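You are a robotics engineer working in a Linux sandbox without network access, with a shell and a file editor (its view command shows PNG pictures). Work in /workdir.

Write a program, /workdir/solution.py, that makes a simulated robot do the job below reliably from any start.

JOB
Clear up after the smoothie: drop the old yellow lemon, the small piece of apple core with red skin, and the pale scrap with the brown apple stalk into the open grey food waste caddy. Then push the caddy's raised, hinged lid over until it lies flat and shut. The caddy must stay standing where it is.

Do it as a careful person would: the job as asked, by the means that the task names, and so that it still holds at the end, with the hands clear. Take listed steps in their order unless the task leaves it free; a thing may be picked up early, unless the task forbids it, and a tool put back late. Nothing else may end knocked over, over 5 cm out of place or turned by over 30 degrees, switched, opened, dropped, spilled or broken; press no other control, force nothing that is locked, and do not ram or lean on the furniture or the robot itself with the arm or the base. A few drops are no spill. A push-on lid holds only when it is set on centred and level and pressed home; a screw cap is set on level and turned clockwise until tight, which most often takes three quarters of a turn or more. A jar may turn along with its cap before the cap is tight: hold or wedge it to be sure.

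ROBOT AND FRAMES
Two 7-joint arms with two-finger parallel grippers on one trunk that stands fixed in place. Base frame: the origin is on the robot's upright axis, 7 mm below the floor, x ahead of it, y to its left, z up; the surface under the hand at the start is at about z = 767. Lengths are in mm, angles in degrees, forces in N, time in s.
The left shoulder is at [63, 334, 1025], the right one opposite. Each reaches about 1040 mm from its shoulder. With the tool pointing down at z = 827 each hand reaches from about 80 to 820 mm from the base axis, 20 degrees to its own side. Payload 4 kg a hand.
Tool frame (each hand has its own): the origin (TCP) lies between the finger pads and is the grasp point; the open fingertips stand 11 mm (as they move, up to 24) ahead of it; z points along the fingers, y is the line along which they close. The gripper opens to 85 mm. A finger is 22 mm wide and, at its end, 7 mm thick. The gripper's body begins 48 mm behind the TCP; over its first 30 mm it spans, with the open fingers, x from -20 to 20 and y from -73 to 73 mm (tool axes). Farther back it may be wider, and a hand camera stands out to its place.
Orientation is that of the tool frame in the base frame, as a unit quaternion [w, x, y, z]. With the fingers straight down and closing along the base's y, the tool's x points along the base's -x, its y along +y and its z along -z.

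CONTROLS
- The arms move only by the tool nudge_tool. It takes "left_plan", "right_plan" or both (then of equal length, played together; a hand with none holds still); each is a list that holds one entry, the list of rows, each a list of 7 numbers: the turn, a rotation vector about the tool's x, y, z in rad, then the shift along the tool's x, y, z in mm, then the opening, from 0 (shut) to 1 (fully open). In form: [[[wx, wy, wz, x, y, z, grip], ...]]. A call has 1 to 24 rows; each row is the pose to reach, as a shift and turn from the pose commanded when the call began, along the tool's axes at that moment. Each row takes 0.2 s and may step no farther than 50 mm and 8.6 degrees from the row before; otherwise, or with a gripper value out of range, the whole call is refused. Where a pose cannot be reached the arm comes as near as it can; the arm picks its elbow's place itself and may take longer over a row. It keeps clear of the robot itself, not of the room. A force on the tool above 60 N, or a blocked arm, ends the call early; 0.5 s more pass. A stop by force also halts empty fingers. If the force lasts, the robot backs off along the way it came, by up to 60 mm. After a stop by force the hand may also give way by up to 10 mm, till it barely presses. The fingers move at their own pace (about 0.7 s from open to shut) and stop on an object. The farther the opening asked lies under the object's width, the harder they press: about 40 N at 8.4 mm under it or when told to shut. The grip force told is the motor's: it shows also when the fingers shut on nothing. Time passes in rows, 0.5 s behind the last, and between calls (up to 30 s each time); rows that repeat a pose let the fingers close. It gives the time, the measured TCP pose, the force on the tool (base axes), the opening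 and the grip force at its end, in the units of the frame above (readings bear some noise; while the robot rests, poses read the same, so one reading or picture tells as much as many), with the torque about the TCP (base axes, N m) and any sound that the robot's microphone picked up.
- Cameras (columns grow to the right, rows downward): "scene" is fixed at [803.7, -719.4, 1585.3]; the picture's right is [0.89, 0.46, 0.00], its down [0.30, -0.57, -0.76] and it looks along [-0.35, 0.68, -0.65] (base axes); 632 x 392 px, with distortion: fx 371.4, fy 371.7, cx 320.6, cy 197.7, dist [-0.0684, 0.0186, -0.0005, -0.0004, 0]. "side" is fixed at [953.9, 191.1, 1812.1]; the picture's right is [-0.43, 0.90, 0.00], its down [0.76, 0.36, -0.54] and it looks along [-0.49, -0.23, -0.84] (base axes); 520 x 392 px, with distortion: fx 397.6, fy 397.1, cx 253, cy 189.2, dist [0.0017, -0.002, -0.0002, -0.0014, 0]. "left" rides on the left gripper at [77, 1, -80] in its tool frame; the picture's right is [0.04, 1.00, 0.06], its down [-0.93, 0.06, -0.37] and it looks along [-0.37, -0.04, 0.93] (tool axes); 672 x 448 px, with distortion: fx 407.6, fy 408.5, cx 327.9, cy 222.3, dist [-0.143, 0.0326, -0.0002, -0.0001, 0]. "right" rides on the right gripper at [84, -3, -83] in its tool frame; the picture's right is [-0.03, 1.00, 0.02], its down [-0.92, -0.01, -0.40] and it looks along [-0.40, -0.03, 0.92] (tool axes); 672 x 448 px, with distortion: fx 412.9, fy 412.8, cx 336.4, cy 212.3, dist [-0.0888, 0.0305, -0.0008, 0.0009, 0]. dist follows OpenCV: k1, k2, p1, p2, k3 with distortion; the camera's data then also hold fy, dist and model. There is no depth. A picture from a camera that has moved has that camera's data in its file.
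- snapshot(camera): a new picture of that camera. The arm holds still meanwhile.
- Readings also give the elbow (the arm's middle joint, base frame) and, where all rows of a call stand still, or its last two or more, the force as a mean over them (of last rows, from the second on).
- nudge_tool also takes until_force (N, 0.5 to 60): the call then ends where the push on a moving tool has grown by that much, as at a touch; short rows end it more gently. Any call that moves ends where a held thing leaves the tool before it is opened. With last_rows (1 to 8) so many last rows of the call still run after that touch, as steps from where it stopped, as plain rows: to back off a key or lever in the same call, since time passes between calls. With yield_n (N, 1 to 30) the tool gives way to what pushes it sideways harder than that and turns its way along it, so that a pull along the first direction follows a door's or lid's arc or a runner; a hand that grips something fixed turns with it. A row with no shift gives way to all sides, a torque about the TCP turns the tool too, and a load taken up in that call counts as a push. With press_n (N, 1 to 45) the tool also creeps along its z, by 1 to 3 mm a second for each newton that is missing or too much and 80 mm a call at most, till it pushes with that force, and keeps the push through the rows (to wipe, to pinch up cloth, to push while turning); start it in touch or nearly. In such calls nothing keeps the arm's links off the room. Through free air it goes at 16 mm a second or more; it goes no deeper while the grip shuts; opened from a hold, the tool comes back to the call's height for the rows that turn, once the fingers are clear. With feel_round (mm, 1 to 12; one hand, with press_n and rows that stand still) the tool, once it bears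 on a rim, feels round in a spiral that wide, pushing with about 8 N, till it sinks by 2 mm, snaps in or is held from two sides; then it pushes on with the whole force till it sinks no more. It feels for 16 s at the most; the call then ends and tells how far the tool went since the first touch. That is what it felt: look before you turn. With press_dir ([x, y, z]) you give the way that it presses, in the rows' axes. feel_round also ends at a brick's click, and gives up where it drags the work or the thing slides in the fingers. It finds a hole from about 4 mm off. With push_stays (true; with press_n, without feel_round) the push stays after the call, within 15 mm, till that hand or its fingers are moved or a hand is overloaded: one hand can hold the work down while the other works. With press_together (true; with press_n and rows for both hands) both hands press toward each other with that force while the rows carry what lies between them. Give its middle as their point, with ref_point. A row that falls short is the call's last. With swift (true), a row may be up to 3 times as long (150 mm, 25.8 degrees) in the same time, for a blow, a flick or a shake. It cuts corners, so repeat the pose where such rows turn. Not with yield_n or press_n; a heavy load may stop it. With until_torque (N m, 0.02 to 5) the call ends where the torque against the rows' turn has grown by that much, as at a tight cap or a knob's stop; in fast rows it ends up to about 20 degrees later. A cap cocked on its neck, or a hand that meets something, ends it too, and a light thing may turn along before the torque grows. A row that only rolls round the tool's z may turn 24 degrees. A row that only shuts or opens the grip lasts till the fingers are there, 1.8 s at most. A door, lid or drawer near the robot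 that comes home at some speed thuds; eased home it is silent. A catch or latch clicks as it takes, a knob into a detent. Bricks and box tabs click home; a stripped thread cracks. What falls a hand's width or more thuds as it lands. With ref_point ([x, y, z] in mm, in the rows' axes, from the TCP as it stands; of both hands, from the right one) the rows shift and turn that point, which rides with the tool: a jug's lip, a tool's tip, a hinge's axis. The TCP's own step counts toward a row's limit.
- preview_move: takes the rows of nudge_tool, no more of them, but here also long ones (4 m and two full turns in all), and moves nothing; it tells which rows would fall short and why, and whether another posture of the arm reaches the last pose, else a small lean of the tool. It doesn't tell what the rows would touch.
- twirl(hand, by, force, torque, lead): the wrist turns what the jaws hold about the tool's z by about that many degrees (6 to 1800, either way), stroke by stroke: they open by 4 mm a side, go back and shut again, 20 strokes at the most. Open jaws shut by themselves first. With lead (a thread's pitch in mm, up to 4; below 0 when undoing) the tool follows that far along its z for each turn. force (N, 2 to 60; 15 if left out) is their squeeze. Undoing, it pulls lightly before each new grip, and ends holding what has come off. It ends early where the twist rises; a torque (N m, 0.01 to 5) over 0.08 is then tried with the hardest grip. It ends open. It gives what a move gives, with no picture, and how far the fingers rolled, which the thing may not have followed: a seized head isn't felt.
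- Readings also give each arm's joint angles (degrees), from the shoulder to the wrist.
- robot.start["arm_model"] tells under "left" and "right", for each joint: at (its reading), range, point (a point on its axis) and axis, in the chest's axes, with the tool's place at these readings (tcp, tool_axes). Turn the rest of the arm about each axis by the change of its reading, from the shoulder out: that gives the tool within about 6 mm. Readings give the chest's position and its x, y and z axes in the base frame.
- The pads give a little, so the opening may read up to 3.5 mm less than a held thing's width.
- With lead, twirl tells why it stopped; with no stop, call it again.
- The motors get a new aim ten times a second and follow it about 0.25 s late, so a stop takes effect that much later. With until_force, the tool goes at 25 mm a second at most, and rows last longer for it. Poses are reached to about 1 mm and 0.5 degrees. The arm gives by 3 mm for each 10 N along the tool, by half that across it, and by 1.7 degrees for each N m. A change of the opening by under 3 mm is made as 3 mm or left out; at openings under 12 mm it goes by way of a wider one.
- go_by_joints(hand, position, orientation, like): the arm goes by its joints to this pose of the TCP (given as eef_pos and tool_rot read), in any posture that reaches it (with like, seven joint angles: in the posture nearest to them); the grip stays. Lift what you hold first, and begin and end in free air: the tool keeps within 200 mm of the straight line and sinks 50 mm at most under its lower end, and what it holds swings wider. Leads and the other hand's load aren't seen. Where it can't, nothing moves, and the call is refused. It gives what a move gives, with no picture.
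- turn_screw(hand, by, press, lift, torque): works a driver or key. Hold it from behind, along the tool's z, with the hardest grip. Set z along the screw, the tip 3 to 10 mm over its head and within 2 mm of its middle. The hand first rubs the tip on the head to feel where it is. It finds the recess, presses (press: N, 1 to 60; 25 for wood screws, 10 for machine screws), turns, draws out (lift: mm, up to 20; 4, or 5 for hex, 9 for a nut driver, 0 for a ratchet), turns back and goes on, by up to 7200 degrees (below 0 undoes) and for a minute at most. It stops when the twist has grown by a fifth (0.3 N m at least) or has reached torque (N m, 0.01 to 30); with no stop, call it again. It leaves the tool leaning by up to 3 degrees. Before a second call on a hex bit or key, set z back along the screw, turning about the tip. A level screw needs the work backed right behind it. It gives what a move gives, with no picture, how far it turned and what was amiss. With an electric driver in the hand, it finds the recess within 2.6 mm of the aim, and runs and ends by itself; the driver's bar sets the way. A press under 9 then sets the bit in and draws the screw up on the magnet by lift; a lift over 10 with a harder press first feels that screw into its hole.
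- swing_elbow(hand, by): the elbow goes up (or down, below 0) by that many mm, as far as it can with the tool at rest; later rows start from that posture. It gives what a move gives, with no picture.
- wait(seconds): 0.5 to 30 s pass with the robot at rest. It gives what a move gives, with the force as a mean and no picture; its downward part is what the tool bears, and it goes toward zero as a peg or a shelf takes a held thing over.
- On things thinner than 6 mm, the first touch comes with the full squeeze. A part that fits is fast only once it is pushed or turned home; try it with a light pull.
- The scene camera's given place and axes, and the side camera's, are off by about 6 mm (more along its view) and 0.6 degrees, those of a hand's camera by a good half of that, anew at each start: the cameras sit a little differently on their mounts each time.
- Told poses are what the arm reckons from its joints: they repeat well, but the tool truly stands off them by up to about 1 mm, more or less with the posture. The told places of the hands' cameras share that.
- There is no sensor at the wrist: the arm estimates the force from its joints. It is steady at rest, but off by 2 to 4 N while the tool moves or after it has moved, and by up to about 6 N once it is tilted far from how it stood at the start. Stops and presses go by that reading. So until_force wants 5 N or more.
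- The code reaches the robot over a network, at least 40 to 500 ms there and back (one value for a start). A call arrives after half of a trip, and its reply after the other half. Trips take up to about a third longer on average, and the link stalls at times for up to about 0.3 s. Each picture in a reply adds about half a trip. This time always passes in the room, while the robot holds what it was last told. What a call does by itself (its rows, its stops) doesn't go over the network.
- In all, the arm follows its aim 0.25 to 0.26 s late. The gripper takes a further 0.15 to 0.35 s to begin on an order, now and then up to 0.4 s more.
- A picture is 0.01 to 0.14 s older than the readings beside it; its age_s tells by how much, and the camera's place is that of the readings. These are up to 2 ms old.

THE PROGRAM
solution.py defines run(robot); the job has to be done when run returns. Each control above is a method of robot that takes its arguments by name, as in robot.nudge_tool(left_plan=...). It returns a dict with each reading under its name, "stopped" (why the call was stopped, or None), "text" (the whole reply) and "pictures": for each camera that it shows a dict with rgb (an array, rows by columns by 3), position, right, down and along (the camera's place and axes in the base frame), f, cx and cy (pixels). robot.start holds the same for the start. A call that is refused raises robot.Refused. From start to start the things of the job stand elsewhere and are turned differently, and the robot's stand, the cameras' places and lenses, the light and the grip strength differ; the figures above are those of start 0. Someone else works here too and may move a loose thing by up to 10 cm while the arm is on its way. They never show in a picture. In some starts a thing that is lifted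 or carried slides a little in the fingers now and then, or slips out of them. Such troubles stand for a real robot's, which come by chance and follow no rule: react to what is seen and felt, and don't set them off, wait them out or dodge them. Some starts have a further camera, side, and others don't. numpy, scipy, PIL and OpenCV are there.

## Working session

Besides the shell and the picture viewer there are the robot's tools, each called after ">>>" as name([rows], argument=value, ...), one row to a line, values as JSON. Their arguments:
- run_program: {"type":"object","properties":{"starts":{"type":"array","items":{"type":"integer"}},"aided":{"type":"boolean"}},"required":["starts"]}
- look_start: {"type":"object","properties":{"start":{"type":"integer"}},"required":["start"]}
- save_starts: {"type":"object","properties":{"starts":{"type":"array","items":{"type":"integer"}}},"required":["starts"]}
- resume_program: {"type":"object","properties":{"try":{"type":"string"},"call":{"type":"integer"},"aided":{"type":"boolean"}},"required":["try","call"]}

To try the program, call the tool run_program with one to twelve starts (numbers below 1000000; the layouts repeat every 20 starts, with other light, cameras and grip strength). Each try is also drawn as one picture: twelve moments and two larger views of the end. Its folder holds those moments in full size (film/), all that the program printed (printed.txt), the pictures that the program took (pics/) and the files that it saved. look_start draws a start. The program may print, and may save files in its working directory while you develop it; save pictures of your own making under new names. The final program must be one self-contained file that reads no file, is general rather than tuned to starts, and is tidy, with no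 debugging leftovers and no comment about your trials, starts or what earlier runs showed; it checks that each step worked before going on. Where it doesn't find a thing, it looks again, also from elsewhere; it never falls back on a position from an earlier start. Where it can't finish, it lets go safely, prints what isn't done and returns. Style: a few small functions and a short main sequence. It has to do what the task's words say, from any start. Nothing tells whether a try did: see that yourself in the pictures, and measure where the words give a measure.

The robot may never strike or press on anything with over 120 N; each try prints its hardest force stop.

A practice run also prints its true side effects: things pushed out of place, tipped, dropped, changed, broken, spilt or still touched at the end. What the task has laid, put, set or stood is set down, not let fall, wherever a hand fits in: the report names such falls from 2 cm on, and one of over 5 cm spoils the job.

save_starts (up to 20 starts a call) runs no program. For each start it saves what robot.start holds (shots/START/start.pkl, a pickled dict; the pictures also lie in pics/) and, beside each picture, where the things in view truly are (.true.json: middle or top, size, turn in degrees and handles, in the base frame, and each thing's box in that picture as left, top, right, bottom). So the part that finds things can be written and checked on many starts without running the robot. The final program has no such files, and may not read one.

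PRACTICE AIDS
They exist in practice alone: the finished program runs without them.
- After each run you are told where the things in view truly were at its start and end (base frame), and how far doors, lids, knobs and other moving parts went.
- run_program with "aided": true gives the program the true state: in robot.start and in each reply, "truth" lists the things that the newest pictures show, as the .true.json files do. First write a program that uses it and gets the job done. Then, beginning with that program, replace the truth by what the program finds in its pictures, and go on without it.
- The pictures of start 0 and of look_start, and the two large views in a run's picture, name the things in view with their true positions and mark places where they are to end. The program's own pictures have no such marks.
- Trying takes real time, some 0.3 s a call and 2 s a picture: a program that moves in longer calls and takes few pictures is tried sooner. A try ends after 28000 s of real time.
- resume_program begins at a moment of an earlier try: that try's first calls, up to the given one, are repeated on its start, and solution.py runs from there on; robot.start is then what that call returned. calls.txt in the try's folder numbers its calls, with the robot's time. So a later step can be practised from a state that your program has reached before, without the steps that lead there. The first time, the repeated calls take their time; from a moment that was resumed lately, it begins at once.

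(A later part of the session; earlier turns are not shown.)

```bash
cd /workdir/dev && ls -la && cat p1_base.py p2_see.py
```

```text
total 19388
drwxr-xr-x 2 agent agent    4096 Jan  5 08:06 .
drwxr-xr-x 7 agent agent    4096 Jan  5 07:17 ..
-rw-r--r-- 1 agent agent  705538 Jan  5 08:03 a.png
-rw-r--r-- 1 agent agent    1389 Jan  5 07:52 common.py
-rw-r--r-- 1 agent agent   32257 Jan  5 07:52 gt.pkl
-rw-r--r-- 1 agent agent 1428646 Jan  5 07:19 h.png
-rw-r--r-- 1 agent agent    1802 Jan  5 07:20 k0.py
-rw-r--r-- 1 agent agent    1018 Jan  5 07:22 k1.py
-rw-r--r-- 1 agent agent    1384 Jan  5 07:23 k2.py
-rw-r--r-- 1 agent agent 3458402 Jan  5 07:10 m0.png
-rw-r--r-- 1 agent agent 3505832 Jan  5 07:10 m1.png
-rw-r--r-- 1 agent agent 3690000 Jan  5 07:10 m2.png
-rw-r--r-- 1 agent agent 3490040 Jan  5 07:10 m3.png
-rw-r--r-- 1 agent agent 3435606 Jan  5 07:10 m4.png
-rw-r--r-- 1 agent agent     448 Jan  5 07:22 mont.py
-rw-r--r-- 1 agent agent    5877 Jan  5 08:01 p1_base.py
-rw-r--r-- 1 agent agent    7738 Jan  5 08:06 p2_see.py
-rw-r--r-- 1 agent agent    4300 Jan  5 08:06 p3_items.py
-rw-r--r-- 1 agent agent    6439 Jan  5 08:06 p4_arm.py
-rw-r--r-- 1 agent agent    9738 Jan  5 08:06 p5_plan.py
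-rw-r--r-- 1 agent agent    1359 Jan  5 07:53 shape.py
-rw-r--r-- 1 agent agent    1048 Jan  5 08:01 t_caddy.py
-rw-r--r-- 1 agent agent    1037 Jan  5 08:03 t_cup.py
-rw-r--r-- 1 agent agent    1492 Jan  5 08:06 t_plan.py
"""Drop the lemon and the two apple scraps into the food waste caddy, then push its lid shut.

Lengths are in mm and angles in radians, in the robot's base frame.
"""
from dataclasses import dataclass, field, replace
from functools import cached_property
from itertools import product

import cv2
import numpy as np
from scipy.spatial.transform import Rotation

DEG = np.pi / 180
UP = np.array([0.0, 0.0, 1.0])
LEMON, CORE, STALK = "lemon", "apple core scrap", "apple stalk scrap"
BOARD_THICKNESS = 7.0
CUP_RADIUS, CUP_HEIGHT = 52.0, 242.0


class Trouble(Exception):
    """A step could not be planned or did not work."""


# ---------------------------------------------------------------- geometry

def norm(v):
    return np.linalg.norm(v, axis=-1)


def unit(v):
    return v / np.maximum(norm(v), 1e-9)[..., None]


def xyz(x, y, z):
    return np.stack(np.broadcast_arrays(x, y, z), -1).astype(float)


def heading(angle):
    return xyz(np.cos(angle), np.sin(angle), 0.0)


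def bearing(v):
    return np.arctan2(v[..., 1], v[..., 0])


def turn(axis, angle):
    """Rotation matrices about the x, y or z axis (0, 1, 2), for an array of angles."""
    i, j = (axis + 1) % 3, (axis + 2) % 3
    m = np.zeros(np.shape(angle) + (3, 3))
    m[..., axis, axis] = 1
    m[..., i, i] = m[..., j, j] = np.cos(angle)
    m[..., j, i] = np.sin(angle)
    m[..., i, j] = -m[..., j, i]
    return m


def tool_axes(yaw, tilt, toward):
    """Tool pointing down, its camera on the side `yaw`, then its tip tilted toward a bearing."""
    return turn(2, toward) @ turn(1, -tilt) @ turn(2, yaw - toward) * [1, -1, -1]


def combinations(*values):
    """One flat array for each list of values, which together run through all combinations."""
    return [a.ravel() for a in np.meshgrid(*values, indexing="ij")]


def corner_distance(a, b):
    """Signed distance to the region where two perpendicular signed distances are negative."""
    return np.hypot(np.maximum(a, 0), np.maximum(b, 0)) + np.minimum(np.maximum(a, b), 0)


def rounded_distance(x, y, half_x, half_y, radius):
    return corner_distance(abs(x) - half_x + radius, abs(y) - half_y + radius) - radius


def rounded_outline(half_x, half_y, radius, count):
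    """Evenly spread short strokes along a rounded rectangle: x and y, each count by 2."""
    quarter = np.arange(4).repeat(8)
    angle = (quarter + np.tile(np.linspace(0, 1, 8), 4)) * np.pi / 2
    centres = np.sign(heading((quarter + 0.5) * np.pi / 2)) * [half_x - radius, half_y - radius, 0]
    line = np.resize(centres + radius * heading(angle), (33, 3))
    along = np.r_[0, np.cumsum(norm(np.diff(line, axis=0)))]
    at = np.arange(count)[:, None] * along[-1] / count + [0, 1]
    return np.interp(at, along, line[:, 0]), np.interp(at, along, line[:, 1])


@dataclass
class Caddy:
    """The caddy's pose and size. In its own frame x points to the hinge and z up from its foot."""
    foot: np.ndarray
    yaw: float
    scale: float
    lid: float = 85 * DEG

    HALF_X, HALF_Y, HEIGHT, LID_LENGTH = 94.5, 107.5, 187.0, 190.0

    def to_base(self, local):
        return self.foot + self.scale * np.asarray(local) @ turn(2, self.yaw).T

    def to_local(self, points):
        return (points - self.foot) @ turn(2, self.yaw) / self.scale

    @property
    def mouth(self):
        return self.to_base([0, 0, self.HEIGHT])

    @classmethod
    def on_lid(cls, angle, along, across, off):
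        """The local point that lies `along` the lid from the hinge and `off` it on the outside."""
        cos, sin = np.cos(angle), np.sin(angle)
        return xyz(cls.HALF_X - along * cos + off * sin, across, cls.HEIGHT + 1.5 + along * sin + off * cos)

    @classmethod
    def lid_strokes(cls, angle):
        x, y = rounded_outline(95, 109, 36, 40)
        return cls.on_lid(angle, x + 95, y, 6)[x[:, 0] > -70]

    def strokes(self):
        """Short local strokes along the edges that show in pictures: rim, handle and lid."""
        outer = xyz(*rounded_outline(self.HALF_X, self.HALF_Y, 35, 32), self.HEIGHT - 2)
        inner = xyz(*rounded_outline(self.HALF_X - 9, self.HALF_Y - 9, 27, 32), self.HEIGHT)
        x, y = np.concatenate([rounded_outline(123 + side, 117 + side, 12, 32) for side in (-3.5, 3.5)], 1)
        handle = xyz(x, y, 159 - 0.07 * x)[x[:, 0] > 0]
        return np.concatenate([outer, inner, handle, self.lid_strokes(self.lid)])

    def body_distance(self, points):
        x, y, z = np.moveaxis(self.to_local(points), -1, 0)
        taper = 0.1 * (self.HEIGHT - np.clip(z, 0, self.HEIGHT))
        wall = rounded_distance(x, y, self.HALF_X - 5 - taper, self.HALF_Y - 5 - taper, 30)
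        bail = np.hypot(rounded_distance(x, y, 123, 117, 12), np.minimum(x, 0))
        return self.scale * np.minimum(corner_distance(abs(wall) - 5, z - self.HEIGHT),
                                       np.hypot(bail, z - 155) - 9)

    def lid_distance(self, points):
        x, y, z = np.moveaxis(self.to_local(points) - self.on_lid(0, 0, 0, 0), -1, 0)
        cos, sin = np.cos(self.lid), np.sin(self.lid)
        along, off = z * sin - x * cos, x * sin + z * cos
        outline = np.minimum(rounded_distance(along - 95, y, 96, 110, 35),
                             rounded_distance(along - 190, y, 11, 32, 3))
        return self.scale * corner_distance(outline, abs(off - 5) - 7)

    def distance(self, points):
        return np.minimum(self.body_distance(points), self.lid_distance(points))

    def holds(self, point):
        x, y, _ = self.to_local(point)
        return abs(x) < self.HALF_X and abs(y) < self.HALF_Y


def cup_distance(cup_foot, points):
    """Signed distance to the tall blender cup, which narrows toward its foot."""
    x, y, z = np.moveaxis(points - cup_foot, -1, 0)
    radius = CUP_RADIUS * np.clip(0.7 + 0.4 * z / CUP_HEIGHT, 0, 1)
    return corner_distance(np.hypot(x, y) - radius, z - CUP_HEIGHT)


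# ---------------------------------------------------------------- pictures

def blur(image, sigma):
    return cv2.GaussianBlur(image.astype(np.float32), (0, 0), sigma)


def edge_field(image):
    """Edge strength (0 to 1) times the cosine and sine of twice the edge's direction."""
    d_row, d_col = np.gradient(image)
    square = d_row ** 2 + d_col ** 2
    return np.dstack([d_row ** 2 - d_col ** 2, -2 * d_row * d_col]) / (square + 0.02 ** 2)[..., None]


def doubled(direction):
    d = unit(direction)
    return np.stack([d[..., 0] ** 2 - d[..., 1] ** 2, 2 * d[..., 0] * d[..., 1]], -1)


def level_grid(z, pitch, centre=(680, 0), half=(520, 780)):
    """A level raster of points, x along its columns and y along its rows."""
    x, y = (np.arange(c - h, c + h, pitch) for c, h in zip(centre, half))
    return xyz(x[None, :], y[:, None], z)


class View:
    """One picture with its camera's data."""

    def __init__(self, camera, picture):
        self.camera = camera
        self.on_hand = camera in ("left", "right")
        self.rgb = blur(np.asarray(picture["rgb"]), 0.8)
        self.position = np.asarray(picture["position"], float)
        self.axes = np.array([picture[k] for k in ("right", "down", "along")], float)
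        self.focal = np.array([picture["f"], picture.get("fy", picture["f"])])
        self.centre = np.array([picture["cx"], picture["cy"]])
        self.dist = picture.get("dist", np.zeros(5))

    def project(self, points):
        x, y, z = np.moveaxis((points - self.position) @ self.axes.T, -1, 0)
        x, y = x / np.maximum(z, 1), y / np.maximum(z, 1)
        k1, k2, p1, p2, k3 = self.dist
        r2 = np.minimum(x * x + y * y, 2)
        gain = 1 + r2 * (k1 + r2 * (k2 + r2 * k3)) + 2 * np.clip(p1 * y + p2 * x, -0.02, 0.02)
        return np.stack([x * gain + p2 * r2, y * gain + p1 * r2], -1) * self.focal + self.centre

    def sample(self, image, points):
        """The values of an image of this view at a raster of points; zero outside the picture."""
        return cv2.remap(image.astype(np.float32), self.project(points).astype(np.float32), None, cv2.INTER_LINEAR)

    def shows(self, points):
        pixels = self.project(points)
        return np.all((pixels > 1) & (pixels < np.array(self.rgb.shape[1::-1]) - 2), -1)

    @cached_property
    def lightness(self):
        return np.log(self.rgb.mean(2) + 8)

    @cached_property
    def warmth(self):
        return np.log((self.rgb[..., 0] + 6) / (self.rgb[..., 2] + 6))

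    @cached_property
    def redness(self):
        return np.log((self.rgb[..., 0] + 6) / (self.rgb[..., 1] + 6))

    @cached_property
    def blue(self):
        return (self.redness < -0.17) & (self.warmth < -0.17)

    @cached_property
    def edges(self):
        """The edge field, blurred from coarse to fine."""
        sharp = edge_field(self.lightness)
        return [blur(sharp, sigma) * sigma for sigma in ((6, 3, 1.5) if self.on_hand else (5, 3, 3))]


# ---------------------------------------------------------------- finding the table, the cup and the caddy

def find_table(views):
    """The table's height, from the level at which the blue board's outline agrees between views."""
    def agreement(z):
        grid = level_grid(z, 3)
        slopes = np.array([np.gradient(blur(v.sample(v.blue, grid), 1.5)) * (blur(v.shows(grid), 3) > 0.99)[None]
                           for v in views])
        return (slopes.sum(0) ** 2).sum() / max((slopes ** 2).sum(), 1e-6)

    coarse = max(np.arange(710, 830, 8), key=agreement)
    fine = max(coarse + np.arange(-6, 7, 1.5), key=agreement)
    if agreement(fine) < 1.2:
        raise Trouble("the board is not seen from two places")
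    return fine - BOARD_THICKNESS


def in_sight(view, points, distance):
    """Which points are not hidden from the view by the solid with this distance function."""
    towards = unit(view.position - points)[..., None, :]
    return distance(points[..., None, :] + towards * np.arange(20, 460, 5)[:, None]).min(-1) > 0


def edge_match(view, strokes, level):
    """How well each stroke (any by count by 2 by 3) lies along an edge of the picture."""
    pixels = view.project(strokes).astype(np.float32)
    found = cv2.remap(view.edges[level], np.ascontiguousarray(pixels[..., 0, :]), None, cv2.INTER_LINEAR)
    return (found * doubled(pixels[..., 1, :] - pixels[..., 0, :])).sum(-1) * (1.0 if view.on_hand else 0.4)


def find_cup(views, table):
    """The foot of the blender cup: an upright column of red fruit under a round rim."""
    columns = [blur(np.mean([v.sample(v.redness > 0.35, level_grid(table + h, 4)) for h in range(40, 161, 20)], 0), 3)
               for v in views]
    votes = np.sort(np.square(columns), 0)[:-1].sum(0)
    rough = level_grid(table, 4).reshape(-1, 3)[votes.argmax()]
    feet = level_grid(table, 2, rough[:2], (18, 18)).reshape(-1, 3)
    rim = xyz(*rounded_outline(47, 47, 46.9, 40), CUP_HEIGHT - 3)
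    return feet[sum(edge_match(v, feet[:, None, None] + rim, 1).sum(1) for v in views).argmax()]


def refine_caddy(views, caddy, level, rounds=5, resize=True):
    """Shift, turn and scale the caddy onto the pictures' edges; gives the score and the caddy."""
    strokes = caddy.strokes()
    seen = [strokes[in_sight(v, caddy.to_base(strokes[:, 0]), caddy.distance)] for v in views]
    best = np.r_[caddy.foot, caddy.yaw, caddy.scale]
    spread = np.array([9, 9, 0, 4 * DEG, 0.025 * resize]) / 2 ** level
    random = np.random.default_rng(level)
    for _ in range(rounds):
        tries = best + spread * random.normal(size=(70, 5))
        tries[:, 4] = np.clip(tries[:, 4], 0.85, 1.15)
        shape = (turn(2, -tries[:, 3]) * tries[:, 4, None, None])[:, None]
        score = sum(edge_match(v, s @ shape + tries[:, None, None, :3], level).sum(1) for v, s in zip(views, seen))
        best = tries[np.argsort(score)[-5:]].mean(0)
        spread = spread * 0.75
    return score.max(), replace(caddy, foot=best[:3], yaw=best[3], scale=best[4])


def rim_candidates(views, table, count=5):
    """Caddies at the places where the views agree on a rounded rectangle at the rim's height."""
    found = []
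    for scale in (0.93, 1.0, 1.07):
        grid = level_grid(table + scale * Caddy.HEIGHT, 4)
        edges = blur(sum(edge_field(v.sample(v.lightness, grid) / 2) * (blur(v.shows(grid), 1) > 0.99)[..., None]
                         for v in views), 1.5)
        rim = xyz(*rounded_outline(Caddy.HALF_X - 5, Caddy.HALF_Y - 5, 31, 80), 0) * scale / 4
        for yaw in np.arange(0, 180, 6) * DEG:
            strokes = (rim @ turn(2, -yaw))[..., :2]
            column, row = np.round(strokes[:, 0] + 40).astype(int).T
            kernel = np.zeros((81, 81, 2), np.float32)
            kernel[row, column] = doubled(strokes[:, 1] - strokes[:, 0])
            score = sum(cv2.filter2D(edges[..., i], -1, kernel[..., i]) for i in range(2))
            peaks = (score == cv2.dilate(score, np.ones((15, 15)))) & (score > 0.6 * score.max())
            found += [(s, Caddy(xyz(x, y, table), yaw, scale)) for s, (x, y, _) in zip(score[peaks], grid[peaks])]
    kept = []
    for _, caddy in sorted(found, key=lambda f: -f[0]):
        if len(kept) < count and all(norm(caddy.foot - k.foot) > 25 for k in kept):
            kept.append(caddy)
    return [replace(c, yaw=c.yaw + k * np.pi / 2) for c in kept for k in range(4)]


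def fit_caddy(views, guesses, resize=True):
    """The best of several guesses, each refined from coarse to fine, with its score."""
    for level, keep in enumerate((4, 2, 1)):
        fits = sorted((refine_caddy(views, g, level, 3 + 2 * level, resize) for g in guesses), key=lambda f: -f[0])
        guesses = [caddy for _, caddy in fits[:keep]]
    return fits[0]
```

```bash
cd /workdir/dev && cat p3_items.py p4_arm.py
```

```text
# ---------------------------------------------------------------- finding the lemon and the scraps

@dataclass
class Item:
    """A thing to throw away: the spot on which it lies, and its outline relative to that spot."""
    name: str
    spot: np.ndarray
    outline: np.ndarray
    area: float
    on_board: bool

    def span(self, yaw):
        """For jaws parallel to each yaw: the width between them, and where along them each touches."""
        along, across = heading(yaw) @ self.outline.T, heading(yaw + np.pi / 2) @ self.outline.T
        weights = np.exp(np.array([across, -across]) / 1.5)
        return np.ptp(across, axis=-1), (weights * along).sum(-1) / weights.sum(-1)


def disc(radius):
    return cv2.getStructuringElement(cv2.MORPH_ELLIPSE, (2 * int(radius) + 1,) * 2)


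def grown(mask, radius):
    return cv2.dilate(mask.astype(np.uint8), disc(radius)) > 0


def shrunk(mask, radius):
    return ~grown(~mask, radius)


def blobs(mask, least, most, margin):
    """For each patch of a fitting pixel count: a window round it, and its convex hull in that window."""
    _, labels, stats, _ = cv2.connectedComponentsWithStats(mask.astype(np.uint8))
    for label, (left, top, width, height, count) in enumerate(stats):
        if label and least <= count <= most:
            window = np.s_[max(top - margin, 0):top + height + margin, max(left - margin, 0):left + width + margin]
            patch = (labels[window] == label).astype(np.uint8)
            yield window, cv2.fillConvexPoly(patch, cv2.convexHull(cv2.findNonZero(patch)), 1) > 0


def surface(table, on_board):
    return table + BOARD_THICKNESS * on_board


def find_lemons(view, table, **region):
    """Yellow ovals of a lemon's size, corrected for the slant at which they are seen."""
    grid = level_grid(table + 28, 2, **region)
    yellow = (view.warmth - view.redness > 0.65) & (view.redness > -0.15) & (view.redness < 0.6)
    for window, patch in blobs(view.sample(yellow, grid) > 0.5, 450, 1800, 8):
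        points = grid[window][patch]
        middle = points.mean(0)
        slant = (middle - view.position)[:2] / (middle - view.position)[2]
        variances, axes = np.linalg.eigh(np.cov(points[:, :2].T) - np.outer(slant, slant) * 28 ** 2 / 4)
        short, long = 2 * np.sqrt(np.maximum(variances, 0))
        around = grid[window][grown(patch, 4) & ~patch][None]
        if 22 < short < 37 and long < 52 and view.shows(around).all():
            on_board = view.sample(view.blue, around).mean() > 0.5
            outline = heading(np.arange(0, 360, 5) * DEG) * [long, short, 0] @ turn(2, -bearing(axes[:, 1]))
            yield Item(LEMON, xyz(*middle[:2], surface(table, on_board)), outline, np.pi * short * long, on_board)


def background(image, size):
    return cv2.medianBlur(np.clip(image * 100 + 128.5, 0, 255).astype(np.uint8), size) / 100 - 1.28


def find_scraps(view, table, **region):
    """Small patches of pale flesh or red skin that lie by themselves on the board or the table."""
    grid = level_grid(table + BOARD_THICKNESS + 4, 1, **region)
    warmth, redness, lightness, blue = (view.sample(image, grid) for image in
                                        (view.warmth, view.redness, view.lightness, view.blue))
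    yellowness = warmth - redness
    board = background(blue, 61) > 0.5
    flesh = (yellowness - background(yellowness, 61) > 0.1) & (blue < 0.5)
    skin = (redness - np.maximum(background(redness, 61), 0.1) > 0.2)
    island = shrunk(grown(blue > 0.5, 18), 20) & (warmth - background(warmth, 61) > 0.45)
    mask = grown(shrunk(flesh | skin | island, 2), 2)
    for window, patch in blobs(shrunk(grown(mask, 3), 3), 70, 900, 20):
        points = grid[window][patch]
        around = grown(patch, 16) & ~grown(patch, 5)
        on_board = board[window][patch].mean() > 0.5
        middle = points.mean(0)
        if (view.shows(grid[window][around]).all() and norm(points - middle).max() < 28
                and flesh[window][patch].sum() > 40):
            ray = middle - view.position
            spot = middle + ray * (surface(table, on_board) + 6 - middle[2]) / ray[2] - 6 * UP
            outline = grid[window][patch & ~shrunk(patch, 1)] - middle
            yield Item(CORE if len(points) > 310 else STALK, spot, outline, len(points), on_board)


# ---------------------------------------------------------------- the arms

UPPER_ARM, FOREARM, HAND, WIDEST = 420.8, 314.4, 309.5, 85.0
JOINT_LOW = np.array([-170, -120, -170, 16, -170, -113, -165]) * DEG
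JOINT_HIGH = np.array([170, 120, 170, 140, 170, 113, 165]) * DEG
JOINT_SIGNS = {"left": np.array([-1, 1, 1, 1, 1, 1, 1]), "right": np.array([1, 1, -1, 1, -1, 1, -1])}


def fingertip(opening):
    """How far the fingertips stand ahead of the TCP."""
    return np.sqrt(57.15 ** 2 - (opening / 2 - 5.2) ** 2) - 33.15


def tip_depth(axes, opening):
    """How far the lowest corner of the fingertips lies under the TCP."""
    down = abs(axes[..., 2, :])
    return down[..., 0] * 11 + down[..., 1] * (opening / 2 + 7) + down[..., 2] * fingertip(opening)


def hand_balls(opening, load=None):
    """Balls (x, y, z, radius in the tool frame) that cover wrist, cameras, fingers and load."""
    tip, half = fingertip(opening), opening / 2
    wrist = [(0, 0, z, r) for z, r in ((-270, 55), (-230, 48), (-195, 47), (-160, 47), (-125, 45), (-95, 42))]
    fittings = [(-50, 0, -122, 22), (58, 0, -155, 22), (58, 0, -110, 14), (88, 0, -97, 24), (0, 0, -68, 24)]
    side = [(58, 30, -155, 22), (0, 41 + half / 4, -85, 24), (0, 41 + half / 4, -62, 24),
            (0, half + 17, tip - 57, 20), (0, half + 9, tip - 40, 15), (0, half + 4, tip - 20, 12),
            (6, half + 3, tip - 5, 6), (-6, half + 3, tip - 5, 6)]
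    held = {None: [], LEMON: [(14, 0, 4, 32), (-14, 0, 4, 32)]}.get(load, [(16, 0, 20, 22), (-16, 0, 20, 22)])
    return np.array(wrist + fittings + side + [(x, -y, z, r) for x, y, z, r in side] + held, float)


def within_range(joints):
    return np.all((joints > JOINT_LOW) & (joints < JOINT_HIGH), -1)


class Arm:
    """One arm: its model, its last readings and its moves."""

    def __init__(self, robot, name):
        self.robot, self.name = robot, name
        self.side = 1 if name == "left" else -1
        self.shoulder = np.array(robot.start["chest position"]) + [60, 330 * self.side, 0]
        self.grip, self.load, self.heard = WIDEST, None, ""
        self.note(robot.start)

    def forward(self, joints):
        """Elbow, wrist, TCP and tool axes for arrays of joint angles."""
        q = np.moveaxis(joints, -1, 0)
        upper = turn(2, q[0]) @ turn(1, q[1])
        fore = upper @ turn(2, q[2]) @ turn(1, q[3])
        axes = fore @ turn(2, q[4]) @ turn(1, q[5]) @ turn(2, q[6]) * [-1, -1, 1]
        elbow = self.shoulder + UPPER_ARM * upper[..., 2]
        wrist = elbow + FOREARM * fore[..., 2]
        return elbow, wrist, wrist + HAND * axes[..., 2], axes

    def inverse(self, tcp, axes, swing=0.0):
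        """Joint angles for arrays of poses; `swing` is the third joint, which leans the elbow."""
        reach = tcp - HAND * axes[..., 2] - self.shoulder
        q4 = np.arccos(np.clip((norm(reach) ** 2 - UPPER_ARM ** 2 - FOREARM ** 2) / (2 * UPPER_ARM * FOREARM), -1, 1))
        q3 = swing + 0 * q4
        ahead, aside = FOREARM * np.sin(q4) * np.cos(q3), FOREARM * np.sin(q4) * np.sin(q3)
        radial = np.sqrt(np.maximum(norm(reach[..., :2]) ** 2 - aside ** 2, 1))
        q1 = bearing(reach) - np.arctan2(aside, radial)
        q2 = np.arctan2(radial, reach[..., 2]) - np.arctan2(ahead, UPPER_ARM + FOREARM * np.cos(q4))
        rest = np.swapaxes(turn(2, q1) @ turn(1, q2) @ turn(2, q3) @ turn(1, q4), -1, -2) @ axes * [-1, -1, 1]
        flip = np.where(rest[..., 0, 2] < 0, -1, 1)
        q5 = np.arctan2(flip * rest[..., 1, 2], flip * rest[..., 0, 2])
        q7 = np.arctan2(flip * rest[..., 2, 1], -flip * rest[..., 2, 0])
        return np.stack([q1, q2, q3, q4, q5, flip * np.arccos(np.clip(rest[..., 2, 2], -1, 1)), q7], -1)

    def balls(self, joints, hand):
        """Centres and radii of balls that cover the links and the given hand."""
        elbow, wrist, tcp, axes = self.forward(joints)
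        links = np.concatenate([np.linspace(self.shoulder, elbow, 8, axis=-2)[..., 3:, :],
                                np.linspace(elbow, wrist, 7, axis=-2)[..., 1:, :]], -2)
        centres = np.concatenate([links, tcp[..., None, :] + hand[:, :3] @ np.swapaxes(axes, -1, -2)], -2)
        return centres, np.r_[54, 54, 54, 64, 75, 64, 52, 48, 48, 55, 62, hand[:, 3]]

    def note(self, reply):
        w, x, y, z = reply[f"{self.name}_tool_rot"]
        self.axes = Rotation.from_quat([x, y, z, w]).as_matrix()
        self.tcp = np.array(reply[f"{self.name}_eef_pos"], float)
        self.joints = np.array(reply[f"{self.name}_joint angles"]) * JOINT_SIGNS[self.name] * DEG
        self.opening = float(np.clip(reply[f"{self.name}_opening"], 0, WIDEST))
        self.heard += " ".join(line for line in reply["text"].splitlines() if line.startswith("heard"))
        return reply["stopped"]

    def nudge(self, rows, **options):
        plan = [[[*map(float, row), float(self.grip / WIDEST)] for row in rows]]
        return self.note(self.robot.nudge_tool(**{f"{self.name}_plan": plan}, **options))

    def slide(self, tcp, axes=None, step=20, **options):
        """Move the tool along a straight line; gives the reason if the move was stopped."""
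        shift = (tcp - self.tcp) @ self.axes
        twist = np.zeros(3) if axes is None else Rotation.from_matrix(self.axes.T @ axes).as_rotvec()
        count = int(np.clip(np.ceil(max(norm(shift) / step, norm(twist) / (5 * DEG))), 1, 24))
        return self.nudge([np.r_[twist, shift] * (i + 1) / count for i in range(count)], **options)

        self.grip = np.clip(opening, 0, WIDEST)
        self.nudge(np.zeros((3, 6)))

    def swing_to(self, joints):
        """Go straight through joint space, in pieces short enough for the tool to stay on course."""
        pieces = int(np.ceil(max(abs(joints - self.joints)[:6].max() / (50 * DEG), 1)))
        for between in np.linspace(self.joints, joints, pieces + 1)[1:]:
            _, _, tcp, axes = self.forward(between)
            stopped = self.note(self.robot.go_by_joints(
                hand=self.name, position=tcp.tolist(), like=(between * JOINT_SIGNS[self.name] / DEG).tolist(),
                orientation=np.roll(Rotation.from_matrix(axes).as_quat(), 1).tolist()))
            if stopped:
                raise Trouble(stopped)

    def look(self):
        return take_view(self.robot, self.name)


def take_view(robot, camera):
    return View(camera, robot.snapshot(camera=camera)["pictures"][camera])
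```

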